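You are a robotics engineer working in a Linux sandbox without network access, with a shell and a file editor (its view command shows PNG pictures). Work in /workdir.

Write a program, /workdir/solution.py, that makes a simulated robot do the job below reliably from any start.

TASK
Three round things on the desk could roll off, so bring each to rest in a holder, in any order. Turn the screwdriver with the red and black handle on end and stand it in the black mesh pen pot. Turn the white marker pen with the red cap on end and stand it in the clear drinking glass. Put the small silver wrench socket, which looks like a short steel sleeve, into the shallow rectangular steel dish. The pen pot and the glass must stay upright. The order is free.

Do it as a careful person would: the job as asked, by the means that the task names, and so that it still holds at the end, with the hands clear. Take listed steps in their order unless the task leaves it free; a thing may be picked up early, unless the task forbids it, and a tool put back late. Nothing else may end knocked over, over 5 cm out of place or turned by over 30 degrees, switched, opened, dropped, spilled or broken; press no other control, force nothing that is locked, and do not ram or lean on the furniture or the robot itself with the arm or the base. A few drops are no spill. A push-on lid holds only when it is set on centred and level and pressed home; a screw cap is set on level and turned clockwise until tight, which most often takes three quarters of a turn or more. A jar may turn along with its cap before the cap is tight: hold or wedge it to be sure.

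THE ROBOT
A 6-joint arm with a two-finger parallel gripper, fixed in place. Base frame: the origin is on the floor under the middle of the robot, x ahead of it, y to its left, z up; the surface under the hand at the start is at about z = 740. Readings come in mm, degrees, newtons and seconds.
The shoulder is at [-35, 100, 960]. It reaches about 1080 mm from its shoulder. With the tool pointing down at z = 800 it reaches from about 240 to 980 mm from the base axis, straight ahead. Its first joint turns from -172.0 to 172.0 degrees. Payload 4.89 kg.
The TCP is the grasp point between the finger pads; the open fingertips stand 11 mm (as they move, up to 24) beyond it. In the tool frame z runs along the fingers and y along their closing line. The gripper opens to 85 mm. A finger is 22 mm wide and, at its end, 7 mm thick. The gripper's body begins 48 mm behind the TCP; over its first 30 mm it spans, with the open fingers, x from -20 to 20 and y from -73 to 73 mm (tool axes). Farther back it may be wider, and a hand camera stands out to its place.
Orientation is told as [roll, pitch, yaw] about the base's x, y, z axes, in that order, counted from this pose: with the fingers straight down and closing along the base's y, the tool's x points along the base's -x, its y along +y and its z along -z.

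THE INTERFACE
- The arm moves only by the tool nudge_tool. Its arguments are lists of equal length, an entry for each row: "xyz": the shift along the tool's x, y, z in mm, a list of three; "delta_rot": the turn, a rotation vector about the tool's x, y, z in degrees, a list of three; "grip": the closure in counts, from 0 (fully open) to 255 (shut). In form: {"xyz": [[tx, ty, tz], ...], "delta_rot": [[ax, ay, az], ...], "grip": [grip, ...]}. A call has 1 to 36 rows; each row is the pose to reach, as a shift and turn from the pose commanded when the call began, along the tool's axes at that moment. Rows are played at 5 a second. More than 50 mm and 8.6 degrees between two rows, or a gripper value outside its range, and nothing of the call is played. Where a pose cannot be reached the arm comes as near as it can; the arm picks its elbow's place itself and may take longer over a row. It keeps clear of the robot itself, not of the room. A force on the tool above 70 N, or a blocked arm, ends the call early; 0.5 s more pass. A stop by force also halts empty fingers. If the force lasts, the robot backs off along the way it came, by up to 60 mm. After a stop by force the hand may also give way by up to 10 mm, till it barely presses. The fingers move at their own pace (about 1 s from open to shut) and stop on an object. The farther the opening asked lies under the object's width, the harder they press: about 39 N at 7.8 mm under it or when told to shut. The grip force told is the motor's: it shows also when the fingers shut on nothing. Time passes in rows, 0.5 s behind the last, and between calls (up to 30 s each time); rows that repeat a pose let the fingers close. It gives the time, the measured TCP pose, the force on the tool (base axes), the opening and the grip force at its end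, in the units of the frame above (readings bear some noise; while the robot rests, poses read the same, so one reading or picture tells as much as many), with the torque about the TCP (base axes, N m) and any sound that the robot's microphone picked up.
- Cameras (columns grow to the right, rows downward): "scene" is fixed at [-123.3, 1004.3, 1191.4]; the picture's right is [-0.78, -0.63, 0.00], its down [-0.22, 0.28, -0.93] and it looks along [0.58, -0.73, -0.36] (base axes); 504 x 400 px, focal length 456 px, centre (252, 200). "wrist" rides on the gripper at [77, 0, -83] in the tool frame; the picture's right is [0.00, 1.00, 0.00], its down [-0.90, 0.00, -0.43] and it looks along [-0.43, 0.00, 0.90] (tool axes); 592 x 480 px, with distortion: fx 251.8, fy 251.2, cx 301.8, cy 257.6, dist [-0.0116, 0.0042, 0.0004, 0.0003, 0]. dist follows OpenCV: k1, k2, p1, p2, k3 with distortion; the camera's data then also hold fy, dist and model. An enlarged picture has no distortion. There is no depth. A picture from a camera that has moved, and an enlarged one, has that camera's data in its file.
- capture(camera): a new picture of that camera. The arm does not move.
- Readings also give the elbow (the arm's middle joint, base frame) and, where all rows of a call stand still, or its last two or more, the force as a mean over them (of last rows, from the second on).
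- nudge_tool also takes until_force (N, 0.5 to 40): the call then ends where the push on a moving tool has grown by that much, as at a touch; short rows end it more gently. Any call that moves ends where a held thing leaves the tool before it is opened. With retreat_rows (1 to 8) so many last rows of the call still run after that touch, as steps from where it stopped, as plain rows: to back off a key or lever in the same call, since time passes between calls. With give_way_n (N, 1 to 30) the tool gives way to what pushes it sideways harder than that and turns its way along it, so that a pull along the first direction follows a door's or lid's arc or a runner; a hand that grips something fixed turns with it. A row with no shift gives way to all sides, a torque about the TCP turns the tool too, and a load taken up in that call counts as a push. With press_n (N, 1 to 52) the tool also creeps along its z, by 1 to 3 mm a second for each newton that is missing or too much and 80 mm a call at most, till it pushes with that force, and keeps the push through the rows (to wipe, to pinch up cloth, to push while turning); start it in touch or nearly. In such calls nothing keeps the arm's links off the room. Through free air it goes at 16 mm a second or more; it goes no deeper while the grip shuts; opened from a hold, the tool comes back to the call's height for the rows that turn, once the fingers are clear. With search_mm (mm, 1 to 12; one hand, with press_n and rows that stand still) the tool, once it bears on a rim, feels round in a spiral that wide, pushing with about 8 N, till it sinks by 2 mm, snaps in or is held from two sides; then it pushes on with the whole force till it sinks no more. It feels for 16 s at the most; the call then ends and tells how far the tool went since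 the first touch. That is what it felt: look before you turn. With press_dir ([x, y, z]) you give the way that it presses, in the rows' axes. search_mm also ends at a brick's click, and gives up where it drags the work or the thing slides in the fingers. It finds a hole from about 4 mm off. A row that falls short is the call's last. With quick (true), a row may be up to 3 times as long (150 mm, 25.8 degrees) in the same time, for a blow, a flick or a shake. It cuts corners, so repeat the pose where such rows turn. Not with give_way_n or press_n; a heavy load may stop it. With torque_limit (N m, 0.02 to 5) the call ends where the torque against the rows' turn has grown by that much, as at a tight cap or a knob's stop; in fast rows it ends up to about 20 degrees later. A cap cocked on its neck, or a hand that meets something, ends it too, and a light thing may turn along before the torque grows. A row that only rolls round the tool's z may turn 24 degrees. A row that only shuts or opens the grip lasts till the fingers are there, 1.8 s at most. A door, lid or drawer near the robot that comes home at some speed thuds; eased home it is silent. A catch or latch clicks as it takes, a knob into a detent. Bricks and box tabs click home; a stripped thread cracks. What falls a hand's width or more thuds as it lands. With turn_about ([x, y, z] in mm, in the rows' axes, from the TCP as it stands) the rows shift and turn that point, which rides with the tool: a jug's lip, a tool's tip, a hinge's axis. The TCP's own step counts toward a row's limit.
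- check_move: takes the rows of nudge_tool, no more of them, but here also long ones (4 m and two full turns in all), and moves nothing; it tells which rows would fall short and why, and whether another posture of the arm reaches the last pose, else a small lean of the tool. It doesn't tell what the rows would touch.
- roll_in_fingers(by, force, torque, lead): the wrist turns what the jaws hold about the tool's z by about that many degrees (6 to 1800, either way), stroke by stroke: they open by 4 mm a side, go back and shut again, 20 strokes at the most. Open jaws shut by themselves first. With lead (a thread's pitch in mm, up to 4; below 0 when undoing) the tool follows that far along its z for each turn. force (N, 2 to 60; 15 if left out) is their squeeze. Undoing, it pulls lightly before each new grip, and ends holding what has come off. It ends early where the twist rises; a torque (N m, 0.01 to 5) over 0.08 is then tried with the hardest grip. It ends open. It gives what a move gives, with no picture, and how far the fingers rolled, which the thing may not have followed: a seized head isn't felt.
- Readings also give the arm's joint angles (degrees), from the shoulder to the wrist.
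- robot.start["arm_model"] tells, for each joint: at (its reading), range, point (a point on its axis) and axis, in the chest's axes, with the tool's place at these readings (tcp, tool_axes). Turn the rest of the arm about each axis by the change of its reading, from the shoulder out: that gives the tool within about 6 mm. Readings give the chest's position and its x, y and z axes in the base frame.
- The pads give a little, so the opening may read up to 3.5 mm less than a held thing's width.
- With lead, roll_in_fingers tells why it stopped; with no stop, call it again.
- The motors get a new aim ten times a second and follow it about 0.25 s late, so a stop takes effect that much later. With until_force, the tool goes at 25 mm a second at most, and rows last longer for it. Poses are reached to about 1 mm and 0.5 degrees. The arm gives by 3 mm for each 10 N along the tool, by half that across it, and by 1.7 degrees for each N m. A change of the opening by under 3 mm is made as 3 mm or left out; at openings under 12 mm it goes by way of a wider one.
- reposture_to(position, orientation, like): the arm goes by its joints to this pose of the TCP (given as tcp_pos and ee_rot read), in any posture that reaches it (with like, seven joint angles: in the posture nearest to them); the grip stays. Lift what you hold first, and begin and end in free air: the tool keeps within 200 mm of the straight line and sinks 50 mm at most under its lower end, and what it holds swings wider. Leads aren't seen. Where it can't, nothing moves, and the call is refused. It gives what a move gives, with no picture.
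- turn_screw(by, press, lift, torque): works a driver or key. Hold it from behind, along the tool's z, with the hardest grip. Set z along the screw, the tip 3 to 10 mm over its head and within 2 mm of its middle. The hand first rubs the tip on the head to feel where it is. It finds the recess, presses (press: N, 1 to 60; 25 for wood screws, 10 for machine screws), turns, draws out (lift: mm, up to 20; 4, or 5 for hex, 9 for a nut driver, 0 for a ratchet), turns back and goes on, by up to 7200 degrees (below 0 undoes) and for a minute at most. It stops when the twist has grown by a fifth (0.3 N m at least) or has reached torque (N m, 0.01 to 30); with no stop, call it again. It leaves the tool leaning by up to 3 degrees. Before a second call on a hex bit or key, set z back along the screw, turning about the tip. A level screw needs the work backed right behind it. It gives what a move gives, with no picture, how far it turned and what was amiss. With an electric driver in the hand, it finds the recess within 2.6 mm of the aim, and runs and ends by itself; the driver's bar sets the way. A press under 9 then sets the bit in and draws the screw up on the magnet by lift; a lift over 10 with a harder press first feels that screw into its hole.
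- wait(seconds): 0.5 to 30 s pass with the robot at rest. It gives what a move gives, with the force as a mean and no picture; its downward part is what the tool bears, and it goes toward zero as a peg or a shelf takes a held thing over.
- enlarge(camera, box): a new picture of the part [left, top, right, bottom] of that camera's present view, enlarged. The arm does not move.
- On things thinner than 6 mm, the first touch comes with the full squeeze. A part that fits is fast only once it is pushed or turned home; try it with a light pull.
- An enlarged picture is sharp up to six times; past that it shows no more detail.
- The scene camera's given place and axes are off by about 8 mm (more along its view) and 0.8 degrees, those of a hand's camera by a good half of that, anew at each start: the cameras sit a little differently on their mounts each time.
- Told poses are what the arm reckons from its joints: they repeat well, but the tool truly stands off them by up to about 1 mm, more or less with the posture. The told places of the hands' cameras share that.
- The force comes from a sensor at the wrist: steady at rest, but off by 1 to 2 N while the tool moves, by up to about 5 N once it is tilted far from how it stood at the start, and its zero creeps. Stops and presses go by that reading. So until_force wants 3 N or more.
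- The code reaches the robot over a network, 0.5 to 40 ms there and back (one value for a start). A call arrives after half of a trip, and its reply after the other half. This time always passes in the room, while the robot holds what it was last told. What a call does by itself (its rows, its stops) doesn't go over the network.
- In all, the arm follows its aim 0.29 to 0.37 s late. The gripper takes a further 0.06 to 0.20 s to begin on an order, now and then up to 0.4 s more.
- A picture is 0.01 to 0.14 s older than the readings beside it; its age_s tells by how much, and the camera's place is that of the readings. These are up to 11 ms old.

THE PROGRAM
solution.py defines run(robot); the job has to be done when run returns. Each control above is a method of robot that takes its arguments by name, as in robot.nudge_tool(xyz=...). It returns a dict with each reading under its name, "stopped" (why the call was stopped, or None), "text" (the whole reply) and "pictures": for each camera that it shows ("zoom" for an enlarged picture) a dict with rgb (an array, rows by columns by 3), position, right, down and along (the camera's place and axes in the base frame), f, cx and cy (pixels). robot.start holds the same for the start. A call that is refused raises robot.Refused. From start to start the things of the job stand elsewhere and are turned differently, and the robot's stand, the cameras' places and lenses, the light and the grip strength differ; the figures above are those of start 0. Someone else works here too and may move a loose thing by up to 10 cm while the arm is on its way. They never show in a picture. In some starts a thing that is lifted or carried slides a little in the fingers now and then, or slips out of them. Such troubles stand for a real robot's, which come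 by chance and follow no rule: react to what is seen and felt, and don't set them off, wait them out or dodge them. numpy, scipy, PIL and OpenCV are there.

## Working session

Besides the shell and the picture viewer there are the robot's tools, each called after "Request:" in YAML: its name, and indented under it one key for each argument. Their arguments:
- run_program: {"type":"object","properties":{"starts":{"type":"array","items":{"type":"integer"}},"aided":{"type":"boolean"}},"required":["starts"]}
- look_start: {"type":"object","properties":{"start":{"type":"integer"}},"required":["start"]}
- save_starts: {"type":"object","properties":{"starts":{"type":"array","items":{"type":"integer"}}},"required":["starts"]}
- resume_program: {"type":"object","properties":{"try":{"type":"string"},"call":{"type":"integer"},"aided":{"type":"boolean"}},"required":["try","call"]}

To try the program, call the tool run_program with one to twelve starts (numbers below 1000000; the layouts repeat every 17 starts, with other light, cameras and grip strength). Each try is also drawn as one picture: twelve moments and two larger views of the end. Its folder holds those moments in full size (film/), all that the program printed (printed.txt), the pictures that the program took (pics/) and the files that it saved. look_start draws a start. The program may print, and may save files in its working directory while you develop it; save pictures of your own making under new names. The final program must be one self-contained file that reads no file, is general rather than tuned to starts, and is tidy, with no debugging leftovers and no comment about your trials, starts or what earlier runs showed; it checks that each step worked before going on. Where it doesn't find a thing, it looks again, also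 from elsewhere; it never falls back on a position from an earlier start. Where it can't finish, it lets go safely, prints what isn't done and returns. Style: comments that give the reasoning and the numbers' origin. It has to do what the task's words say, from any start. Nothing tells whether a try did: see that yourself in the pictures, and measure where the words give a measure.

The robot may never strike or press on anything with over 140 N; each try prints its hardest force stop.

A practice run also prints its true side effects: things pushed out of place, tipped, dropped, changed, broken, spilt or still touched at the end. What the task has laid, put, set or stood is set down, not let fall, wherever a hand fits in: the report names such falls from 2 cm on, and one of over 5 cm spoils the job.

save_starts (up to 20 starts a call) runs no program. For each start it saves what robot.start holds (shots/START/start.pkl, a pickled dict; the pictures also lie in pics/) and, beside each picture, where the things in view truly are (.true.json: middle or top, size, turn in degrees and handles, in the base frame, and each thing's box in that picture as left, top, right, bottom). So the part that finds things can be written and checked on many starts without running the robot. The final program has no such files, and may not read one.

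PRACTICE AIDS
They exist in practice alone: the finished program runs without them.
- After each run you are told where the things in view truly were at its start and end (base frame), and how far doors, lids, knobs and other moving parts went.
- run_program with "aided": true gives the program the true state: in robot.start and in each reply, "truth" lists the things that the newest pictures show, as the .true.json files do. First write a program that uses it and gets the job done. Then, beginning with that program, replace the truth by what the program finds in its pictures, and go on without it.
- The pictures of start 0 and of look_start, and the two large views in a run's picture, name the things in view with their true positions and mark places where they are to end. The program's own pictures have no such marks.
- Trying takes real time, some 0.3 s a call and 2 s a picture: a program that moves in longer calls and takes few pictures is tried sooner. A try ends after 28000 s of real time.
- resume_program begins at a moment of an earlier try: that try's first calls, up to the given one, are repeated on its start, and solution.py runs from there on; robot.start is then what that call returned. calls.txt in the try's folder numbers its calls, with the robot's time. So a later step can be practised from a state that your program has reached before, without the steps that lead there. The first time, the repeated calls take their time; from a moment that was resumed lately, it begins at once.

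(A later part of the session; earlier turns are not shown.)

```bash
cd /workdir; cat src/40_view.py src/50_shapes.py
```

```text
# ---------------------------------------------------------------- pictures

class Grid:
    """A patch of the desk seen from straight above: columns along x, rows along y."""

    def __init__(self, centre, half, step):
        self.step = step
        self.corner = np.asarray(centre[:2], float) - half
        span = np.arange(0, 2 * half + step / 2, step)
        self.xy = np.dstack(np.meshgrid(span, span)) + self.corner

    def at(self, height):
        return np.dstack([self.xy, np.full(self.xy.shape[:2], DESK + height)])

    def cell(self, xy):
        """The (row, column) under a place."""
        index = np.rint((np.asarray(xy)[..., :2] - self.corner) / self.step).astype(int)
        return tuple(np.moveaxis(index.clip(0, len(self.xy) - 1), -1, 0)[::-1])


class View:
    """A picture from the hand camera, in colours that are relative to the desk's."""

    def __init__(self, picture, mount, hidden, white=None):
        """mount: the camera's shift and turn from its told place; hidden: balls in the way."""
        self.picture, self.hidden = picture, hidden
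        told = np.column_stack([picture["right"], picture["down"], picture["along"]])
        self.eye = picture["position"] + told @ mount[:3]
        self.axes = told @ Rotation.from_rotvec(mount[3:], degrees=True).as_matrix()
        self.focal = np.array([picture["f"], picture.get("fy", picture["f"])])
        self.centre = np.array([picture["cx"], picture["cy"]])
        self.k1, self.k2 = picture.get("dist", (0, 0))[:2]      # the other terms are under 0.2 px
        rgb = picture["rgb"].astype(np.float32)
        self.free = self.mask(hidden, rgb.shape[:2])
        if white is None:
            # The desk is the brightest large surface in view.
            pixels = rgb[::4, ::4].reshape(-1, 3)
            light = pixels.min(axis=1)
            white = np.median(pixels[light >= 0.85 * np.percentile(light, 95)], axis=0)
        self.white = white
        self.rgb = rgb / np.maximum(white, 1)

    def mask(self, balls, shape):
        """1 where no ball covers the picture, with 3 mm to spare."""
        free = np.ones(shape, np.float32)
        angles = np.radians(np.arange(0, 360, 20))[:, None]
        for ball in balls:
            toward, radius = ball[:3] - self.eye, ball[3] + 3
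            if toward @ self.axes[:, 2] > radius:
                across = unit(np.cross(toward, self.axes[:, 0]))
                ring = np.cos(angles) * across + np.sin(angles) * unit(np.cross(toward, across))
                outline = ball[:3] + ring * radius / np.sqrt(1 - radius ** 2 / (toward @ toward))
                cv2.fillConvexPoly(free, np.rint(self.pixel(outline)).astype(np.int32), 0)
        return free

    def pixel(self, points):
        return self.lens((points - self.eye) @ self.axes)

    def lens(self, local):
        """The pixel of places that are given in the camera's own frame."""
        flat = (local[..., :2] / np.maximum(local[..., 2:], 1)).clip(-3, 3)
        r2 = (flat ** 2).sum(axis=-1, keepdims=True)
        return self.centre + self.focal * flat * (1 + self.k1 * r2 + self.k2 * r2 ** 2)

    def sample(self, points):
        """The colours at an array (rows, columns, 3) of places, and where they are in view."""
        u, v = np.moveaxis(self.pixel(points).astype(np.float32), -1, 0)
        return (cv2.remap(self.rgb, u, v, cv2.INTER_LINEAR, borderMode=cv2.BORDER_REPLICATE),
                cv2.remap(self.free, u, v, cv2.INTER_NEAREST))


def common_spots(views):
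    """Spots that show in two views, as (view, other view, place in the one, place in the other).

    They are matched in top views, where they look alike from every side.
    """
    sift, spots, pairs = cv2.SIFT_create(1500, contrastThreshold=0.015, enable_precise_upscale=True), [], []
    for view in views:
        along = view.axes[:, 2]
        grid = Grid(view.eye + along * (DESK - view.eye[2]) / along[2], 400, 1.0)
        rgb, seen = view.sample(grid.at(15))
        image = (np.sqrt(rgb.mean(axis=-1) / 1.3).clip(0, 1) * 255).astype(np.uint8)
        keys, looks = sift.detectAndCompute(image, cv2.erode(seen, np.ones((15, 15))).astype(np.uint8))
        spots.append((np.array([[*(grid.corner + key.pt), DESK + 15] for key in keys]), looks))
    for (i, (here, looks)), (j, (there, others)) in combinations(enumerate(spots), 2):
        if min(len(here), len(there)) > 1:
            near = (np.linalg.norm(here[:, None] - there, axis=-1) < 50).astype(np.uint8)
            for found in cv2.BFMatcher().knnMatch(looks, others, k=2, mask=near):
                if len(found) == 2 and found[0].distance < min(250, 0.7 * found[1].distance):
                    pairs.append((i, j, here[found[0].queryIdx], there[found[0].trainIdx]))
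    return pairs


def largest(mask):
    """The largest connected piece of a mask."""
    labels, _ = ndimage.label(mask)
    return labels == 1 + np.bincount(labels.ravel())[1:].argmax()


def extremes(left, right):
    """The top row and the innermost column of each finger, from their pixels (column, row)."""
    return np.array([left[:, 1].min(), right[:, 1].min(), left[:, 0].max(), right[:, 0].min()])


def calibrate(views, poses):
    """The camera's shift and turn from its told place, from pictures taken as told with the hand open.

    The fingertips, which are near, must show where they are: that fixes the shift.
    Two rays to one spot on the desk, which is far, must meet: that fixes the turn.
    """
    # The fingers are what stays dark while the desk passes behind them.
    dark = np.max([view.rgb.min(axis=-1) for view in views], axis=0) < 0.6
    column, row = views[0].centre.astype(int)
    rows, columns = np.indices(dark.shape)
    window = (np.abs(rows - row - 55) < 55) & (np.abs(columns - column) < 130)
    fingers = extremes(*(np.argwhere(largest(dark & window & (side * (columns - column) > 0)))[:, ::-1] - [side / 2, 0.5]
                         for side in (-1, 1)))
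    pads = np.mean([(carried(pose, pad_corners(85))[:, :3] - view.eye) @ view.axes
                    for view, pose in zip(views, poses)], axis=0)
    eyes, axes = np.array([view.eye for view in views]), np.array([view.axes for view in views])
    pairs = common_spots(views)
    ends = [np.array([pair[k] for pair in pairs], int) for k in (0, 1)]
    rays = [np.einsum("nji,nj->ni", axes[k], unit(np.reshape([pair[side] for pair in pairs], (-1, 3)) - eyes[k]))
            for side, k in zip((2, 3), ends)]

    def misses(mount, scale):
        twist = Rotation.from_rotvec(mount[3:], degrees=True).as_matrix()
        off = extremes(*np.split(views[0].lens((pads - mount[:3]) @ twist), 2)) - fingers
        eye, (a, b) = eyes + axes @ mount[:3], (np.einsum("nij,nj->ni", axes[k] @ twist, ray) for k, ray in zip(ends, rays))
        gap = dot(eye[ends[1]] - eye[ends[0]], unit(np.cross(a, b))) / scale
        # False matches get little say; the told place is good to about 5 mm and 0.4 degrees.
        return np.r_[np.sign(gap) * np.sqrt(np.log1p(gap ** 2)) * scale, off * 2, mount[:3] / 5, mount[3:] / 0.4]

    mount = np.zeros(6)
    for scale in (6, 2, 0.7):
        mount = least_squares(misses, mount, args=(scale,), x_scale=[1, 1, 1, 0.1, 0.1, 0.1]).x
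    return mount


# ---------------------------------------------------------------- finding things

def ramp(value, nothing, full):
    return ((value - nothing) / (full - nothing)).clip(0, 1)


def red(rgb, step=None):
    """Pure red only: the brown floor and orange things have more green than blue."""
    r, g, b = np.moveaxis(rgb, -1, 0)
    return ramp((r - g - np.abs(g - b)) / (r + 0.08), 0.12, 0.32)


def black(rgb, step=None):
    return ramp(rgb.max(axis=-1), 0.65, 0.45) * (1 - red(rgb))


def pale(rgb, step=None):
    return ramp(rgb.min(axis=-1), 0.35, 0.55)


def not_red(rgb, step=None):
    return 1 - red(rgb)


def not_black(rgb, step=None):
    return 1 - black(rgb)


def grey(rgb, step=None):
    """Without colour, as steel is."""
    return ramp(np.ptp(rgb, axis=-1) / (rgb.max(axis=-1) + 0.2), 0.35, 0.2)


def blur(image, cells):
    if np.iscomplexobj(image):
        return blur(image.real, cells) + 1j * blur(image.imag, cells)
    return cv2.GaussianBlur(image, (0, 0), cells)


def slope(rgb):
    """The relative change of brightness from cell to cell, as complex numbers."""
    gy, gx = np.gradient(blur(np.log(rgb.mean(axis=-1) + 0.2), 0.8))
    return gx + 1j * gy


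def edge(rgb, step=None):
    """Sharp edges and thin lines, by their doubled angle so that bright and dark ones count alike.

    Taking off the mean slope removes the soft edges of shadows. Each edge is scaled by
    the strongest nearby, or by the grain (1 % a cell), so the light doesn't matter.
    """
    slopes = slope(rgb)
    doubled = (slopes - blur(slopes, 1.5)) ** 2
    return blur(doubled, 0.8) / (cv2.dilate(blur(np.abs(doubled), 0.8), np.ones((3, 3))) + 0.01 ** 2)


def plain(rgb, step=None):
    """Bare desk: pale, without colour and without edges."""
    return pale(rgb) * grey(rgb) * ramp(np.abs(slope(rgb)), 0.04, 0.015)


def spot(rgb, step):
    """Darker than its surroundings, and under 30 mm across."""
    light = blur(rgb.mean(axis=-1), 1.5 / step)
    size = int(15 / step) * 2 + 1
    around = cv2.morphologyEx(light, cv2.MORPH_CLOSE, np.ones((size, size)))
    return ramp(1 - light / (around + 0.01), 0.04, 0.35) * grey(rgb)


def fuse(views, grid, feature, height):
    """The mean over the views of a feature of the level plane at this height.

    What lies at that height adds up, all else smears. Near views count for more.
    """
    points = grid.at(height)
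    total, weights = 0, 1e-3
    for view in views:
        rgb, seen = view.sample(points)
        weight = cv2.erode(seen, np.ones((5, 5))) * 300 ** 2 / ((points - view.eye) ** 2).sum(axis=-1)
        total, weights = total + feature(rgb, grid.step) * weight, weights + weight
    return (total / weights).astype(np.complex64 if feature is edge else np.float32)


@dataclass
class Part:
    """Places on a thing (x + iy about its middle) where a feature shows, and an edge's normals."""
    feature: object
    height: float
    points: np.ndarray
    normals: object = 1

    def weights(self, spin):
        """What to multiply the feature's values by to get their mean, with the thing turned by spin."""
        even = np.full(len(self.points), 1 / len(self.points), np.float32)
        return (even * np.conj(self.normals * spin) ** 2).astype(np.complex64) if self.feature is edge else even


def patch(feature, height, start, end, width):
    u, v = np.meshgrid(np.linspace(start, end, 13)[1::2], np.linspace(-width / 2, width / 2, 9)[1::2])
    return Part(feature, height, (u + 1j * v).ravel())


def arc(feature, height, radius, start=0, end=360, count=16):
    normals = np.exp(1j * np.radians(np.linspace(start, end, count, endpoint=False)))
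    return Part(feature, height, radius * normals, normals)


def side(feature, height, start, end):
    return Part(feature, height, np.linspace(start, end, 25)[1::2], 1j * (end - start) / abs(end - start))


def outline(length, width):
    corners = [complex(length * a, width * b) / 2 for a, b in ((1, 1), (-1, 1), (-1, -1), (1, -1))]
    return [(corners[k - 1], corners[k]) for k in range(4)]


def sides(feature, height, length, width):
    return [side(feature, height, start, end) for start, end in outline(length, width)]


def flanks(feature, height, start, end, offset):
    return [side(feature, height, start + 1j * y, end + 1j * y) for y in (-offset, offset)]


def rim(height, radius):
    return [arc(edge, height, radius, start, start + 120) for start in (0, 120, 240)]


@dataclass
class Wall:
    """A piece of a thing's bulk: all within a radius of a line, from the desk up to a height."""
    start: complex
    end: complex
    radius: float
    height: float


@dataclass
class Shape:
    """How a thing looks from above. A match needs all parts: their geometric mean is its score."""
    parts: list
    yaws: range
    enough: float
    walls: list

    @property
    def radius(self):
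        return max(np.abs(part.points).max() for part in self.parts)


@dataclass
class Sighting:
    shape: Shape
    place: np.ndarray       # the thing's middle, at the desk's height
    yaw: float
    score: float

    @property
    def frame(self):
        return pose_of(self.place) @ turn(UP, self.yaw)

    @property
    def sure(self):
        return self.score >= self.shape.enough


# Sizes were measured in enlarged pictures. A yaw points to the marker's cap and to the
# screwdriver's tip. The colours of a round body show about half a radius over its axis.
MARKER = Shape([patch(red, 13, 21, 67.5, 17), patch(red, 13, -67.5, -59, 16), patch(pale, 13, -57, 17, 12),
                *flanks(not_red, 13, 21, 67, 17)], range(0, 360, 4), 0.78, [Wall(-59, 59, 11, 21)])
SCREWDRIVER = Shape([patch(red, 21, -102, -87, 26), patch(black, 21, -87, -23, 28), patch(red, 21, -23, 2, 24),
                     *flanks(not_red, 21, -102, 0, 25), patch(spot, 15, 6, 50, 3), patch(spot, 15, 50, 102, 3),
                     *flanks(not_black, 15, 10, 100, 11)], range(0, 360, 3), 0.72,
                    [Wall(-86, -10, 17, 32), Wall(0, 100, 4, 19)])
POT = Shape([*rim(97, 38.5), arc(black, 4, 27), arc(black, 4, 12)], range(1), 0.46, [Wall(0, 0, 40, 98)])
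GLASS = Shape([*rim(91, 38), arc(not_black, 4, 22)], range(1), 0.46, [Wall(0, 0, 40, 92)])
DISH = Shape([*sides(edge, 19, 118, 88), *sides(edge, 1, 118, 88), patch(grey, 10, -55, 55, 80),
              patch(not_black, 10, -35, 35, 50)], range(0, 180, 4), 0.4,
             [Wall(start, end, 1, 20) for start, end in outline(118, 88)])
SOCKET = Shape([*rim(28, 7.5), arc(spot, 28, 4), arc(plain, 14, 26, count=24),
                *(arc(grey, 14, 8, start, start + 120) for start in (0, 120, 240))], range(1), 0.58, [Wall(0, 0, 9, 28)])
FALLEN_SOCKET = Shape([*sides(edge, 9, 28, 18), patch(grey, 12, -14, 14, 16), patch(spot, 12, -14, 14, 16),
                       arc(plain, 9, 30, count=24)], range(0, 180, 10), 0.5, [Wall(-8, 8, 10, 18)])
SHAPES = {"socket": [SOCKET], "marker": [MARKER], "screwdriver": [SCREWDRIVER],
          "dish": [DISH], "glass": [GLASS], "pot": [POT]}


def visible_part(sighting, view):
    """The shape without the points that the view doesn't show, or None if that leaves too little."""
    parts = []
    for part in sighting.shape.parts:
        points = part.points * np.exp(1j * np.radians(sighting.yaw))
        places = sighting.place + np.column_stack([points.real, points.imag, np.full(len(points), part.height)])
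        # A point only counts if it is in view with the thing a little off as well.
        seen = view.sample(places + 8 * np.array([X, Y, -X, -Y])[:, None])[1].all(axis=0)
        if seen.mean() > 0.3:
            parts.append(replace(part, points=part.points[seen], normals=(part.normals * np.ones(len(seen)))[seen]))
    return replace(sighting.shape, parts=parts) if len(parts) >= 0.5 * len(sighting.shape.parts) else None


def match(shape, views, grid, allowed=None, count=1):
    """The best places of a shape within the grid, best first."""
    maps = {}
    for part in shape.parts:
        key = part.feature, part.height
        if key not in maps:
            maps[key] = fuse(views, grid, *key)
    scores, yaws = coarse_scores(shape, maps, grid)
    if allowed is not None:
        scores *= allowed(grid.xy)
    found = []
    for _ in range(count):
        best = np.unravel_index(scores.argmax(), scores.shape)
        found.append(refine(shape, maps, grid, grid.xy[best], yaws[best]))
        scores[np.linalg.norm(grid.xy - grid.xy[best], axis=-1) < 25] = 0
    return sorted(found, key=lambda sighting: -sighting.score)


def search(shapes, views, place, reach):
    """The best sighting of any of the shapes within this distance of a place."""
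    found = []
    for shape in shapes:
        step = (0.5 if shape.radius < 35 else 1.0) if reach < 50 else 1.5
        grid = Grid(place, shape.radius + reach + 5, step)
        found += match(shape, views, grid, lambda xy: np.linalg.norm(xy - place[:2], axis=-1) < reach)
    return max(found, key=lambda sighting: sighting.score)


def coarse_scores(shape, maps, grid):
    """The shape's best score and yaw at every cell, tried about every 2.5 mm."""
    size, stride = len(grid.xy), max(1, round(2.5 / grid.step))
    border = int(shape.radius / grid.step) + 2
    padded = {key: np.pad(image, border) for key, image in maps.items()}
    scores, yaws = np.zeros((size, size), np.float32), np.zeros((size, size))
    for yaw in shape.yaws:
        spin, score = np.exp(1j * np.radians(yaw)), 1
        for part in shape.parts:
            image, total = padded[part.feature, part.height], 0
            for point, weight in zip(part.points * spin / grid.step, part.weights(spin)):
                row, column = border + round(point.imag), border + round(point.real)
                total = total + weight * image[row:row + size:stride, column:column + size:stride]
            score = score * total.real.clip(1e-3) ** (1 / len(shape.parts))
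        better = score > scores[::stride, ::stride]
        scores[::stride, ::stride][better], yaws[::stride, ::stride][better] = score[better], yaw
    return scores, yaws


def refine(shape, maps, grid, xy, yaw):
    smooth = {key: blur(image, 1.0 / grid.step) for key, image in maps.items()}

    def score(x):
        spin, total = np.exp(1j * np.radians(x[2] if len(shape.yaws) > 1 else 0)), 1
        for part in shape.parts:
            cells = (part.points * spin + complex(*(x[:2] - grid.corner))) / grid.step
            values = ndimage.map_coordinates(smooth[part.feature, part.height], [cells.imag, cells.real], order=1)
            total *= max(1e-3, (values @ part.weights(spin)).real)
        return total ** (1 / len(shape.parts))

    start = np.r_[xy, yaw]
    best = minimize(lambda x: -score(x), start, method="Nelder-Mead",
                    options={"initial_simplex": np.vstack([start, start + 2 * np.eye(3)]), "xatol": 0.1})
    return Sighting(shape, np.r_[best.x[:2], DESK], best.x[2], -best.fun)
```

```bash
cd /workdir; cat src/60_desk.py src/70_plan.py
```

```text
# ---------------------------------------------------------------- the map of the desk

def bare(rgb, step=None):
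    return ramp(rgb.min(axis=-1), 0.62, 0.76) * grey(rgb)


def plan_gap(xy, sighting, wall):
    """The level distance from places to one wall of a thing."""
    local = (xy[..., 0] + 1j * xy[..., 1] - complex(*sighting.place[:2])) * np.exp(-1j * np.radians(sighting.yaw))
    run = wall.end - wall.start
    share = ((local - wall.start) / run).real.clip(0, 1) if run else 0
    return np.abs(local - wall.start - share * run) - wall.radius


class Desk:
    """Where the things of the job are, and how much room the rest leaves."""

    LEVELS = np.arange(0, 160, 4)

    def __init__(self, views):
        self.grid = Grid(WORK_CENTRE, WORK_HALF, 4.0)
        self.things, self.filled, self.distances = {}, {}, None
        top = largest(fuse(views, self.grid, bare, 0) > 0.6).astype(np.uint8)
        self.outline = cv2.fillConvexPoly(np.zeros_like(top), cv2.convexHull(cv2.findNonZero(top)), 1) > 0

    def holds(self, xy):
        """On the desk, and within the arm's reach."""
        return self.outline[self.grid.cell(xy)] & (np.linalg.norm(xy - SHOULDER[:2], axis=-1) < 1050)

    def carve(self, views):
        """Map all that isn't a thing of the job.

        Wherever bare desk is seen through a place, that place is empty. What is left
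        encloses the clutter with some to spare on top, so it is cut off at the height
        of the tallest near the work, the transmitter's sticks.
        """
        standing = ndimage.binary_erosion(self.outline, iterations=3)
        for sighting in self.things.values():
            gap = np.min([plan_gap(self.grid.xy, sighting, wall) for wall in sighting.shape.walls], axis=0)
            standing &= ~ndimage.binary_fill_holes(gap < 22)        # with its shadow
        heights = np.full(standing.shape, -1)
        for level in range(4, 72, 8):
            standing = ndimage.binary_opening(standing & (fuse(views, self.grid, bare, level) < 0.35))
            heights[standing] = level + 4
        self.distances = ndimage.distance_transform_edt(self.LEVELS > heights[..., None], sampling=4).astype(np.float32)

    def gaps(self, balls, without=None):
        """Each ball's distance from the things of the job, and from the clutter."""
        height, radius = balls[..., 2] - DESK, balls[..., 3]
        known = np.full(height.shape, np.inf)
        for name, sighting in self.things.items():
            for wall in (sighting.shape.walls + self.filled.get(name, [])) * (name != without):
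                beside, over = plan_gap(balls, sighting, wall), height - wall.height
                known = np.minimum(known, np.hypot(beside.clip(0), over.clip(0)) + np.maximum(beside, over).clip(max=0))
        level = np.rint(height / 4).astype(int).clip(0, len(self.LEVELS) - 1)
        clutter = self.distances[(*self.grid.cell(balls), level)] + (height - self.LEVELS[-1]).clip(0)
        return known - radius, clutter - radius

    def room(self, poses, balls, without=None):
        """For each pose the least gap left by the arm and these balls on the tool, the desk included."""
        balls = np.concatenate([carried(poses, balls), arm_balls(poses)], axis=-2)
        return np.min([*self.gaps(balls, without), balls[..., 2] - DESK - balls[..., 3]], axis=(0, -1))

    def crowding(self, poses, opening, without=None):
        """A cost for each pose of the hand, endless where it can't be taken or would touch a known thing.

        The clutter's map errs on the large side, so it counts for less and bars nothing.
        """
        balls = np.concatenate([carried(poses, hand_balls(opening)), arm_balls(poses)], axis=-2)
        known, clutter = self.gaps(balls, without)
        known[..., PADS:] = np.minimum(known, balls[..., 2] - DESK - balls[..., 3])[..., PADS:]
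        spare = slack(poses)
        cost = (np.exp(-known / 7) + 0.3 * np.exp(-clutter.clip(-15) / 7)).sum(axis=-1) + np.exp(-spare.clip(0) / 8)
        return np.where((spare > 0) & (known.min(axis=-1) > 1), cost, np.inf)


# ---------------------------------------------------------------- grips and releases

@dataclass
class Grip:
    """The hand's pose and the thing's foot, both in the thing's frame.

    The foot is the point that is to be set down. Its z is to point up then, and its x
    away from the wrist. The camera is always on the side of x that lets it see the foot.
    """
    hand: np.ndarray
    foot: np.ndarray
    cost: float

    @property
    def hold(self):
        return np.linalg.inv(self.foot) @ self.hand


@dataclass
class Task:
    thing: str
    holder: str
    words: str
    width: float        # of the thing where it is gripped
    body: list          # balls along the thing: (distance from its foot, radius)
    floor: float        # heights of the holder's inside floor and of its rim
    rim: float
    lean: float         # of the thing when it is let go, with its foot `back` from the holder's middle
    back: float
    short: float        # how far short of the holder the hand stops to see it

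    @property
    def opening(self):
        """Enough for the errors of seeing, and no more, so that the hand stays slim."""
        return self.width + 20

    def load(self, hold):
        """The held thing as balls in the tool frame."""
        return carried(np.linalg.inv(hold), np.array([(0, 0, *ball) for ball in self.body], float))


def hand_over(site, pitch, task, height):
    """The hand pitched about its closing line over a site, with its lowest corner at this height.

    Also gives how far that corner then reaches past the site.
    """
    tip = fingertip(task.width)
    hand = turn(Y, 180 - pitch) @ turn(UP, 180) @ shift(4 * np.sign(pitch), 0, 5 - tip)
    corners = np.array([(x, y * (task.opening / 2 + 7), tip, 0) for x in (-11, 11) for y in (-1, 1)])
    sink = (carried(site @ hand, corners)[:, 2].min() - height) / site[2, 2]
    return site @ shift(z=-sink) @ hand, sink - carried(hand, corners)[:, 2].min()


def grips(task, shape):
    """All grips worth trying on a thing that is seen in this shape."""
    if shape is SOCKET:
        # The pads take its upper two thirds; a pitch gains reach.
        for yaw, pitch in product(range(0, 360, 20), (-20, -10, 0, 10, 20, 30)):
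            foot = turn(UP, yaw)
            yield Grip(hand_over(foot @ shift(z=18), pitch, task, 8)[0], foot, (pitch / 25) ** 2)
    elif shape is FALLEN_SOCKET:
        for yaw, pitch in product((0, 180), (-20, -10, 0, 10, 20, 30)):
            foot = turn(UP, yaw)
            yield Grip(hand_over(foot @ shift(z=9), pitch, task, 1.5)[0], foot, (pitch / 25) ** 2)
    else:
        # The screwdriver is held near its centre of mass, the marker close to either end, as the
        # fingers must stay over the glass. Pitched toward the foot now, the hand will still point
        # downward when the thing stands on end, which keeps the wrist up off the desk.
        yaws, grip, end, axis = ((0,), -45, 102, 15.5) if shape is SCREWDRIVER else ((0, 180), -47, 67.5, 9)
        for yaw, pitch, sideways in product(yaws, range(0, 45, 5), range(-15, 16, 5)):
            along = turn(UP, yaw) @ shift(z=axis) @ turn(X, sideways)
            hand, bite = hand_over(along @ shift(grip), pitch, task, max(1.5, axis - 13))
            if bite > 4.5:
                foot = along @ shift(end) @ turn(X, 180) @ turn(Y, -90)
                yield Grip(hand, foot, ((pitch - 30) / 20) ** 2 + (sideways / 10) ** 2)


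@dataclass
class Release:
    """The hand's poses on the way into a holder and out again."""
    before: np.ndarray      # short of the holder, which is in full view from here
    over: np.ndarray
    inside: np.ndarray      # past the rim
    seated: np.ndarray
    away: np.ndarray


def releases(task, hold, holder, yaws):
    """For each yaw of the hand about the holder, its five poses."""
    feet = [shift(-task.short, 0, task.rim + 22), shift(0, 0, task.rim + 22),
            shift(-task.back / 2, 0, 0.6 * task.rim + 0.4 * task.floor), shift(-task.back, 0, task.floor)]
    hands = np.array(feet) @ turn(Y, task.lean) @ hold
    hands = np.array([*hands, shift(z=15) @ hands[-1] @ shift(z=-60)])
    return pose_of(holder.place) @ turn(UP, np.asarray(yaws))[:, None] @ hands


def best_release(desk, task, hold):
    """The cost, and the yaw that leaves most room."""
    yaws = np.arange(0, 360, 10)
    poses = releases(task, hold, desk.things[task.holder], yaws)
    reached = slack(poses).min(axis=1) > 0
    if not reached.any():
        return np.inf, None
    poses, yaws = poses[reached], yaws[reached]
    costs = (desk.crowding(poses[:, :4], task.width, task.thing).max(axis=1)
             + desk.crowding(poses[:, 3:], task.opening, task.thing).max(axis=1)) / 2
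    return costs.min(), yaws[costs.argmin()]


def best_grip(desk, task):
    """The grip that is best for taking the thing and for putting it into its holder, or None."""
    sighting = desk.things[task.thing]
    options = list(grips(task, sighting.shape))
    costs = desk.crowding(sighting.frame @ np.array([grip.hand for grip in options]), task.opening, task.thing)
    costs += [grip.cost for grip in options]
    best, least = None, np.inf
    for index in costs.argsort():
        if costs[index] >= least:
            break
        total = costs[index] + best_release(desk, task, options[index].hold)[0]
        if total < least:
            best, least = options[index], total
    return best


def route(desk, start, goal, balls, without):
    """Up, across and down, as low as leaves 12 mm all round: what slips then doesn't fall far.

    All that stands on the desk is mapped as columns, so going straight up or down loses no room.
    """
    for height in range(0, 400, 10):
        up, down = raised(start, height), raised(goal, height)
        across = np.array([up, *between(up, down, 15)])
        if slack(across).min() > min(0, slack(start) - 1) and desk.room(across, balls, without).min() > 12:
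            legs = [(start, up), (up, down), (down, goal)]
            return np.concatenate([between(a, b) for a, b in legs if not np.allclose(a, b)] or [goal[None]])
    raise Setback("no clear way for the hand")


# Holders' sizes are from enlarged pictures. A rod is let go already leaning, away from the
# hand, so that it has little way left to fall before it rests on the rim.
TASKS = [
    Task("socket", "dish", "the socket into the dish", 18, [(10, 10), (20, 10)], 1.5, 20, 0, 0, 10),
    Task("marker", "glass", "the marker into the glass", 18, [(z, 10) for z in range(10, 135, 12)], 10, 92, 15, 10, 65),
    Task("screwdriver", "pot", "the screwdriver into the pen pot", 33,
         [(z, 5 if z < 105 else 17) for z in range(5, 195, 10)], 4, 98, 15, 15, 65),
]
```

```bash
cd /workdir; cat src/80_job.py dev/hooks.py dev/build.sh dev/log.py dev/common.py
```

```text
# ---------------------------------------------------------------- the job

# Two passes over the desk: (bearing, distance from the shoulder, outward tilt, roll). The
# camera changes sides between them, which is what shows its mount's error.
SWEEP = ([(bearing, 640, 15, 90) for bearing in (5, 25, 45, 65, 85)]
         + [(bearing, 780, -10, -90) for bearing in (75, 55, 35, 15, -5)])
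SWEEP_HEIGHT = 270          # the fingers pass over a standing screwdriver


class Job:
    def __init__(self, robot):
        self.robot, self.arm = robot, Arm(robot)
        self.mount, self.desk, self.guesses = np.zeros(6), None, {}
        self.task, self.hold = None, None       # the task in hand, and the hand's pose about the held thing's foot
        self.sweeps = 0

    # ---- moving and looking

    def balls(self):
        """The hand and what it holds, in the tool frame."""
        balls = hand_balls(self.arm.opening)
        return balls if self.hold is None else np.concatenate([balls, self.task.load(self.hold)])

    def travel(self, goal):
        if self.desk is None:
            self.arm.go(goal)
        else:
            held = None if self.hold is None else self.task.thing
            self.arm.follow(route(self.desk, self.arm.pose, goal, self.balls(), held))

    def look(self):
        return View(self.robot.capture(camera="wrist")["pictures"]["wrist"], self.mount, carried(self.arm.pose, self.balls()))

    def zoom(self, view, points):
        """An enlarged picture of the part of the view that holds these points."""
        pixels, size = view.pixel(points).reshape(-1, 2), view.free.shape[::-1]
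        low, high = pixels.min(axis=0).clip(0, size), pixels.max(axis=0).clip(0, size)
        if min(high - low) < 20:
            return view
        picture = self.robot.enlarge(camera="wrist", box=[int(v) for v in (*low, *high)])["pictures"]["zoom"]
        return View(picture, self.mount, view.hidden, view.white)

    def zoom_on(self, view, sighting):
        radius, heights = sighting.shape.radius + 25, {0, *(part.height for part in sighting.shape.parts)}
        ring = [radius * heading(a) + height * UP for a in range(0, 360, 30) for height in heights]
        return self.zoom(view, sighting.place + np.array(ring))

    def sweep(self):
        """Go over the whole desk and note where each thing seems to be. Each new sweep looks from other places."""
        views, poses, offset = [], [], (0, 10, -6)[self.sweeps % 3]
        self.sweeps += 1
        for bearing, distance, tilt, roll in SWEEP:
            outward = heading(bearing + offset)
            place = SHOULDER * [1, 1, 0] + distance * outward + (DESK + SWEEP_HEIGHT) * UP
            self.travel(aimed(place, unit(outward * np.tan(np.radians(tilt)) - UP), roll))
            views.append(self.look())
            poses.append(self.arm.pose)
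        first = self.desk is None
        if first:
            self.mount = calibrate(views, poses)
            views = [View(view.picture, self.mount, view.hidden) for view in views]
            self.desk = Desk(views)
        grid = Grid(WORK_CENTRE, WORK_HALF, 2.0)
        for name, shapes in SHAPES.items():
            found = sorted((sighting for shape in shapes for sighting in match(shape, views, grid, self.desk.holds, 3)),
                           key=lambda sighting: -sighting.score)
            self.guesses[name] = [sighting for sighting in found if sighting.score > 0.85 * found[0].score]
            if first:
                self.desk.things[name] = found[0]
        if first:
            self.desk.carve(views)

    def viewpoint(self, target, tilt, roll):
        """A pose that shows the target above the fingers, and beside what they hold."""
        outward = unit((target - SHOULDER) * [1, 1, 0])
        ray = unit(np.array([-0.15, 0 if self.hold is None else 0.45 * np.sign(roll), 1]))
        for distance, more in product((270, 320, 370, 420), (0, 8, 16, 24, 32)):
            z = unit(outward * np.tan(np.radians(tilt + more)) - UP)
            axes = aimed(target - 150 * z, z, roll)[:3, :3]
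            pose = pose_of(target - axes @ (CAMERA + distance * ray), axes)
            if slack(pose) > 3 and self.desk.room(pose, self.balls()) > 25:
                return pose
        raise Setback("no place to look from")

    def views_of(self, sighting):
        """Wide and enlarged views from two sides; half a turn of the camera cancels what is left of its error."""
        wide, close = [], []
        side = 1 if joints(self.arm.pose)[2] > 0 else -1
        for tilt, roll in ((22, 80 * side), (6, -80 * side)):
            self.travel(self.viewpoint(sighting.place + sighting.shape.walls[0].height / 2 * UP, tilt, roll))
            wide.append(self.look())
            close.append(self.zoom_on(wide[-1], sighting))
        return wide, close

    def inspect(self, name, guess):
        """The best sighting at the guess, or as far from it as someone may have moved the thing."""
        for _ in range(3):
            wide, close = self.views_of(guess)
            self.notice(wide, name)
            seen = search(SHAPES[name], close, guess.place, 15)
            around = search(SHAPES[name], wide, guess.place, 130)
            if np.linalg.norm(around.place - seen.place) < 15 or around.score < seen.score:
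                return seen
            guess = around
        return seen

    def notice(self, views, besides):
        """Keep the map up to date with other things that have been moved."""
        for name, old in self.desk.things.items():
            if name not in (besides, "socket", self.task.thing):
                new = search([old.shape], views, old.place, 120)
                if new.sure and np.linalg.norm(new.place - old.place) > 25:
                    self.desk.things[name] = new

    def find(self, name):
        """Look closely where the thing was last seen; failing that, sweep the desk again."""
        for attempt in range(3):
            if attempt:
                self.sweep()
            guesses = self.guesses.pop(name, None) or [self.desk.things[name]]
            best = max((self.inspect(name, guess) for guess in guesses), key=lambda sighting: sighting.score)
            if best.sure:
                self.desk.things[name] = best
                return
        raise Setback(f"the {name} was not found")

    def confirm(self, name):
        """Take a last look from where the hand is; gives the sighting."""
        old, wide = self.desk.things[name], self.look()
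        self.notice([wide], name)
        close = self.zoom_on(wide, old)
        shape = visible_part(old, close)
        new = shape and search([shape], [close], old.place, 15)
        if not new or new.score < 0.8 * shape.enough or np.linalg.norm(new.place - old.place) > 12:
            raise Setback(f"the {name} is not where it was")
        return replace(new, shape=old.shape)

    # ---- taking and putting

    def take(self):
        task, arm, desk = self.task, self.arm, self.desk
        self.find(task.holder)
        self.find(task.thing)
        grip = best_grip(desk, task)
        if grip is None:
            raise Setback(f"no room or reach to grip the {task.thing}")
        pose = desk.things[task.thing].frame @ grip.hand
        hovers = [raised(pose, height) for height in range(70, 220, 15)]
        self.travel(next((h for h in hovers if desk.room(h, hand_balls(85)) > 10), hovers[-1]))
        self.confirm(task.thing)
        arm.set_opening(task.opening)
        if arm.feel(pose) > 4:
            raise Setback("the fingers met something on the way down")
        arm.set_opening(0)
        if abs(arm.opening - task.width) > 5:
            raise Setback(f"the grip reads {arm.opening:.0f} mm")
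        self.hold = grip.hold
        self.look()
        arm.go(shift(z=15) @ pose, 5)
        self.look()

    def put(self):
        task, arm, desk = self.task, self.arm, self.desk
        cost, yaw = best_release(desk, task, self.hold)
        if cost == np.inf:
            raise Setback(f"no room or reach at the {task.holder}")
        before, over, inside, seated, away = releases(task, self.hold, desk.things[task.holder], [yaw])[0]
        self.travel(before)
        self.confirm(task.holder)
        arm.go(over, 15)
        if arm.feel(inside) > 4:
            raise Setback("it met the rim")
        self.confirm(task.holder)
        left = arm.feel(shift(z=-10) @ seated, 2)
        self.look()
        arm.set_opening(task.opening)
        self.hold = None
        self.look()
        arm.go(away, 10)
        del desk.things[task.thing]
        desk.filled[task.holder] = [Wall(0, 0, 55, task.body[-1][0] + 20)]
        self.clear_off()
        self.views_of(desk.things[task.holder])

    def clear_off(self):
        self.arm.set_opening(max(self.arm.opening, self.task.opening))
        self.travel(raised(self.arm.pose, 150))
        self.arm.set_opening(85)

    def stow(self):
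        for _ in range(4):
            try:
                if self.hold is None:
                    self.take()
                else:
                    self.find(self.task.holder)
                self.put()
                return True
            except Setback:
                if self.arm.opening < self.task.width - 6:
                    self.hold = None
                if self.hold is None:
                    self.clear_off()
        return False


def run(robot):
    job = Job(robot)
    job.sweep()
    for job.task in TASKS:
        if not job.stow():
            print("Not done:", job.task.words)
            return


# ======== dev hooks (not part of the final file)
import pickle, traceback, time as _time
LOG = []; TRUTH = {}
_NAMES={'marker':'marker pen','screwdriver':'cross screwdriver','pot':'pen pot','glass':'tumbler','dish':'steel parts dish','socket':'socket'}
class _Spy:
    def __init__(s, robot): s._r = robot; s.start = robot.start; s.Refused = robot.Refused; s.job = None; s.n = 0
    def __getattr__(s, name):
        def call(**kw):
            r = getattr(s._r, name)(**kw); s.n += 1
            TRUTH.update({t['name']: t for t in r.get('truth') or []})
            import sys
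            f = sys._getframe(1); stack = []
            while f and len(stack) < 7:
                stack.append(f.f_code.co_name + ('(%s)' % f.f_locals['name'] if isinstance(f.f_locals.get('name'), str) else '')); f = f.f_back
            e = dict(n=s.n, call=name, stack=stack, task=s.job and s.job.task and s.job.task.thing, pose=s.job and s.job.arm.pose, hold=s.job and s.job.hold, mount=s.job and s.job.mount,
                     reading={k: v for k, v in r.items() if k not in ('pictures', 'text', 'truth')}, truth={n: TRUTH.get(N) for n, N in _NAMES.items()},
                     fresh=[t['name'] for t in r.get('truth') or []], things=s.job and s.job.desk and {n: (t.place, t.yaw, t.score) for n, t in s.job.desk.things.items()})
            if name in ('capture', 'enlarge'):
                c = dict(list(r['pictures'].values())[0]); c['rgb'] = cv2.imencode('.png', c['rgb'])[1]; e['cam'] = c
                e['hidden'] = carried(s.job.arm.pose, s.job.balls())
            if r.get('stopped'): NOTE.append(f"[{s.n}] stop in {stack[2:4]}: {r['stopped'][:90]}")
            LOG.append(e); return r
        return call
NOTE = []
def _err(name, s):
    t = TRUTH.get(_NAMES[name])
    return f"{s.score:.2f}" + (f" e{np.linalg.norm(s.place[:2]-t['centre'][:2]):.0f}" if t else '')
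def _wrap(meth, text):
    old = getattr(Job, meth)
    def new(self, *a):
        try: r = old(self, *a)
        except Setback as x:
            NOTE.append(f"[{self.robot.n}] {meth}{a[:1] if a and isinstance(a[0], str) else ''} !{x}"); raise
        NOTE.append(f"[{self.robot.n}] {meth} " + text(self, a, r)); return r
    setattr(Job, meth, new)
_wrap('inspect', lambda j, a, r: a[0] + ' ' + _err(a[0], r))
_wrap('confirm', lambda j, a, r: a[0] + ' ' + _err(a[0], r))
_wrap('take', lambda j, a, r: f"w{j.arm.opening:.1f}")
_wrap('put', lambda j, a, r: "")
_init = Job.__init__
def _new_init(self, robot): _init(self, robot); robot.job = self
Job.__init__ = _new_init
_run = run
def run(robot):
    try: _run(_Spy(robot))
    except Exception: print(traceback.format_exc()[-500:])
    finally:
        pickle.dump(LOG, open('log.pkl', 'wb')); open('notes.txt', 'w').write('\n'.join(NOTE) + '\n')
#!/bin/bash
cd /workdir; cat src/*.py > solution.py; [ "$1" = dev ] && cat dev/hooks.py >> solution.py; python -c "import ast;ast.parse(open('solution.py').read())" && wc -l solution.py
exec(open('dev/common.py').read())
def log(d):
    L=pickle.load(open(d+'/log.pkl','rb'))
    for e in L:
        if 'cam' in e: e['cam']['rgb']=cv2.imdecode(e['cam']['rgb'],1)
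    return L
def view_of(L,k):
    e=L[k]; w=None
    if e['call']=='enlarge':
        j=max(i for i in range(k) if L[i]['call']=='capture'); w=view_of(L,j).white
    return View(e['cam'],e['mount'],e['hidden'],w)
def shown(L,k,mask=True):
    v=view_of(L,k); im=L[k]['cam']['rgb'].copy()
    if mask: im[(v.free-cv2.erode(v.free,np.ones((3,3))))>0]=(0,255,0)
    cv2.putText(im,f"{L[k]['n']} {L[k]['stack'][1]} {L[k]['stack'][2]}",(4,18),0,.6,(255,0,255),2); return im
def part_scores(s,views,step=1.):
    g=Grid(s.place,s.shape.radius+20,step); spin=np.exp(1j*np.radians(s.yaw)); out=[]
    for p in s.shape.parts:
        m=blur(fuse(views,g,p.feature,p.height),1/step); c=(p.points*spin+complex(*(s.place[:2]-g.corner)))/step
        out.append(f"{p.feature.__name__[:4]}{(ndimage.map_coordinates(m,[c.imag,c.real],order=1)@p.weights(spin)).real:.2f}")
    return ' '.join(out)
def true_sighting(e,n,shape=None):
    t=e['truth'][n]; return Sighting(shape or SHAPES[n][0],np.r_[t['centre'][:2],DESK],t['yaw'],1)
def sweep_views(L):
    m=L[-1]['mount']; return [View(e['cam'],m,e['hidden']) for e in L[:22] if e['call']=='capture' and e['stack'][1]=='sweep']
import sys,time,glob,pickle; sys.path.insert(0,'dev')
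from data import load,sheet
exec(''.join(open(f).read() for f in sorted(glob.glob('src/*.py'))))
def balls_of(e):
    b=hand_balls(e['w']); b[:,:3]=e['p']+b[:,:3]@e['R'].T; return b
def views_of(o,mount,tags=('start','survey')): return [View(e['cam'],mount,balls_of(e)) for e in o if e['tag'] in tags]
def u8(a): return (np.clip(a,0,1)*255).astype(np.uint8)
DIRS=sorted(glob.glob('runs/00[78]_start*'))
NAMES={'marker':'marker pen','screwdriver':'cross screwdriver','pot':'pen pot','glass':'tumbler','dish':'steel parts dish','socket':'socket'}
def truth_upto(o,k): return {t['name']:t for e in o[:k+1] for t in e['truth']}
```

```bash
cd /workdir; cat dev/exp1.py | head -99; ls runs; cat summ.py; cat runs/010_start2/notes.txt
```

```text
import numpy as np, cv2, pickle
from scipy.spatial.transform import Rotation as Rot, Slerp
DOWN=np.diag([-1.,1.,-1.])
def unit(v):
    v=np.asarray(v,float); return v/np.linalg.norm(v)
def rot(axis,deg): return Rot.from_rotvec(unit(axis)*np.radians(deg)).as_matrix()
Z=np.array([0,0,1.])
class Arm:
    def __init__(s,robot):
        s.robot=robot; s.last=robot.start; s.grip=0
    @property
    def p(s): return np.array(s.last['tcp_pos'],float)
    @property
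    def R(s): return Rot.from_euler('xyz',s.last['ee_rot'],degrees=True).as_matrix()@DOWN
    def play(s,poses,**kw):
        for i in range(0,len(poses),36):
            p,R=s.p,s.R; ch=poses[i:i+36]
            s.last=s.robot.nudge_tool(xyz=[(R.T@(a-p)).tolist() for a,b in ch],delta_rot=[Rot.from_matrix(R.T@b).as_rotvec(degrees=True).tolist() for a,b in ch],grip=[s.grip]*len(ch),**kw)
            if s.last['stopped']: print('stopped',s.last['stopped']); break
        return s.last
    def line(s,p,R=None,step=40,turn=7,**kw):
        p=np.array(p,float); p0,R0=s.p,s.R; R=R0 if R is None else R
        rv=Rot.from_matrix(R0.T@R).as_rotvec()
        n=int(max(1,np.ceil(np.linalg.norm(p-p0)/step),np.ceil(np.degrees(np.linalg.norm(rv))/turn)))
        return s.play([(p0+(p-p0)*k/n,R0@Rot.from_rotvec(rv*k/n).as_matrix()) for k in range(1,n+1)],**kw)
    def setgrip(s,g):
        s.grip=int(g); s.last=s.robot.nudge_tool(xyz=[[0,0,0]],delta_rot=[[0,0,0]],grip=[s.grip]); return s.last
def project(c,P):
    d=np.asarray(P,float)-c['position']; z=d@c['along']
    x=d@c['right']/z; y=d@c['down']/z
    if c.get('dist') is not None:
        k1,k2,p1,p2,k3=c['dist']; r=x*x+y*y; g=1+k1*r+k2*r*r+k3*r**3
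        x,y=x*g+2*p1*x*y+p2*(r+2*x*x),y*g+p1*(r+2*y*y)+2*p2*x*y
    return np.stack([c['cx']+c['f']*x,c['cy']+c.get('fy',c['f'])*y],-1)
BASE=np.array([60,0,960.]); SIDE=134.; UPPER=425.; FORE=392.; LINK=100.; TOOL=242.
def frame(p,z):
    W=p-TOOL*z-BASE
    q1=np.arctan2(W[1],W[0])-np.arcsin(SIDE/np.hypot(W[0],W[1]))
    u=np.array([np.cos(q1),np.sin(q1),0]); l=np.cross(Z,u); e=unit(np.cross(z,l))
    return W,q1,u,l,e
def ik(p,R):
    z,x=R[:,2],R[:,0]
    W,q1,u,l,e=frame(p,z); W1=W-LINK*e; a,h=W1@u,W1[2]
    q4=np.arccos(np.clip((a*a+h*h-UPPER**2-FORE**2)/(2*UPPER*FORE),-1,1))
    q2=np.arctan2(a,h)-np.arctan2(FORE*np.sin(q4),UPPER+FORE*np.cos(q4))
    q5=q2+q4+np.arctan2(e[2],e@u); q6=np.arccos(z@l)
    q7=np.arctan2(np.cross(-e,x)@z,-e@x)
    return np.degrees([q1,q2,q4,q5,q6,q7])
def orient(p,z,q7):
    e=frame(p,z)[4]; x=rot(z,q7)@-e
    return np.column_stack([x,np.cross(z,x),z])
def path(p0,R0,p1,R1):
    a,b=ik(p0,R0)[5],ik(p1,R1)[5]
    n=int(np.ceil(max(1,np.linalg.norm(p1-p0)/35,(abs(a-b)+np.degrees(np.arccos(np.clip(R0[:,2]@R1[:,2],-1,1)))+np.linalg.norm(p1-p0)/8)/6)))
    out=[]
    for k in range(1,n+1):
        t=k/n; p=p0+(p1-p0)*t
        out.append((p,orient(p,unit(R0[:,2]*(1-t)+R1[:,2]*t),a+(b-a)*t)))
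    return out
def counts(w): return int(np.clip(np.interp(w,[0,15.1,32.5,48.4,65.3,85.3],[252,210,160,110,60,0]),0,255))
MODE={656:('tip',0,0),712:('tip',26,-30),619:('tip',0,-28),557:('butt',15,-12)}
def run(robot):
    a=Arm(robot)
    def go(p,R):
        r=a.play(path(a.p,a.R,np.array(p,float),R)); print('go',np.round(ik(a.p,a.R),1),r['joint angles'],np.round(a.p-p,1),r['clock']); return r
    def truth():
        T={}
        for c in('scene','wrist'):
            r=robot.capture(camera=c); T.update({t['name']:t for t in r['truth']})
        print([[T[n][k] for k in ('centre','yaw','tilt','foot_top_z')] for n in('cross screwdriver','pen pot') if n in T])
        return T
    T={t['name']:t for t in robot.start['truth']}
    sd=T['cross screwdriver']; pot=np.array(T['pen pot']['centre'])
    end,lam,foot=MODE[int(sd['centre'][0])]
    ax=np.array([np.cos(np.radians(sd['yaw'])),np.sin(np.radians(sd['yaw'])),0])
    c=np.array(sd['centre'])
    if end=='tip': g=c-47*ax; L=149; d=ax; w=48
    else: g=c+25*ax; L=127; d=-ax; w=30
    al=25
    z=-Z*np.cos(np.radians(al))+d*np.sin(np.radians(al)); x=unit(d-z*(d@z)); R=np.column_stack([x,np.cross(z,x),z])
    if abs(ik(g,R)[5])>170: R=R@np.diag([-1,-1,1.])
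    p=g-z*12
    a.grip=counts(w)
    go(p-z*150,R); truth(); a.line(p,R,step=20); r=a.setgrip(255); print([r[k] for k in ('stopped','tcp_pos','wrist_force','ft_torque','grip_width','finger_force')])
    loc=R.T@(g+d*L-p); dl=R.T@d
    r=a.line(p+[0,0,60],R,step=20); r=robot.wait(seconds=1); print(r['mean force'],r['ft_torque'],r['grip_width']); truth()
    a.line(p+[0,0,260],R)
    h=rot(Z,-25)@unit(pot*[1,1,0]); dw=-Z*np.cos(np.radians(lam))-h*np.sin(np.radians(lam))
    th=np.radians(90-al-lam); z2=-Z*np.cos(th)+h*np.sin(th)
    A=np.column_stack([dl,np.cross([0,0,1],dl),np.cross(dl,np.cross([0,0,1],dl))]); A/=np.linalg.norm(A,axis=0)
    B=np.column_stack([dw,np.cross(z2,dw),np.cross(dw,np.cross(z2,dw))]); B/=np.linalg.norm(B,axis=0)
    R2=B@A.T
    F=np.array([pot[0],pot[1],745])+h*foot; p2=F-R2@loc
    go(p2-dw*135,R2); truth()
    a.line(p2-dw*12,R2,step=15)
    r=a.line(p2-dw*12-Z*22,R2,step=1.5,until_force=4); print([r[k] for k in ('stopped','tcp_pos','wrist_force','ft_torque','grip_width','finger_force')],'tip z',(a.p+a.R@loc)[2]); truth()
    r=a.setgrip(counts(w+6)); print([r[k] for k in ('stopped','tcp_pos','wrist_force','ft_torque','grip_width','finger_force')]); robot.wait(seconds=1); truth()
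    a.line(a.p-z2*80,R2,step=15); robot.wait(seconds=3); truth()
    u=project(robot.start['pictures']['scene'],pot+[0,0,40]); robot.enlarge(camera='scene',box=[int(u[0]-60),int(u[1]-50),int(u[0]+60),int(u[1]+50)])
002_start5
003_start5
004_start4
005_start13
005_start3
005_start5
005_start8
006_start16
007_start17
007_start18
007_start19
007_start20
007_start21
007_start22
007_start23
007_start24
007_start25
008_start26
008_start27
008_start28
008_start29
008_start30
008_start31
008_start32
008_start33
009_start0
009_start2
010_start0
010_start13
010_start2
010_start4
import pickle,json,numpy as np
from PIL import Image
for i in range(17):
    s=pickle.load(open(f'shots/{i}/start.pkl','rb'))
    print(i,s['tcp_pos'],s['ee_rot'],s['joint angles'],s['chest position'],s['chest axes'][0], 'cam',s['pictures']['scene']['position'],s['pictures']['scene']['along'],s['pictures']['scene']['f'],s['pictures']['wrist']['f'])
    T={}
    for c in('scene','wrist'):
        for t in json.load(open(f'shots/{i}/pics/000_{c}.true.json'))['things']:
            T.setdefault(t['name'],t).setdefault('cams',[]).append(c if 'box' in t else '-')
    for n,t in T.items():
        print('   ',n,t['centre'],t.get('size'),t.get('yaw'),t.get('tilt'),t.get('foot_top_z'),t.get('handles'),t['cams'], 'r=%.0f az=%.0f'%(np.hypot(*t['centre'][:2]),np.degrees(np.arctan2(t['centre'][1],t['centre'][0]))))
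for g in range(3):
    ids=list(range(g*6,min(17,g*6+6)))
    W=Image.new('RGB',(1096*2,480*3))
        s=pickle.load(open(f'shots/{i}/start.pkl','rb'))
        W.paste(Image.fromarray(s['pictures']['scene']['rgb']),((k%2)*1096,(k//2)*480))
        W.paste(Image.fromarray(s['pictures']['wrist']['rgb']),((k%2)*1096+504,(k//2)*480))
    W.save(f'pics/ov{g}.png')
[28] inspect dish 0.57 e2
[35] inspect socket 0.71 e1
[38] confirm socket 0.74 e2
[44] take w19.1
[47] confirm dish 0.42 e3
[51] confirm('dish',) !the dish is not where it was
[51] put !the dish is not where it was
[58] inspect dish 0.53 e2
[62] confirm dish 0.48 e3
[66] confirm('dish',) !the dish is not where it was
[66] put !the dish is not where it was
[73] inspect dish 0.52 e2
[77] confirm dish 0.34 e3
[81] confirm('dish',) !the dish is not where it was
[81] put !the dish is not where it was
[88] inspect dish 0.55 e2
[92] confirm dish 0.42 e3
[96] confirm('dish',) !the dish is not where it was
[96] put !the dish is not where it was
```

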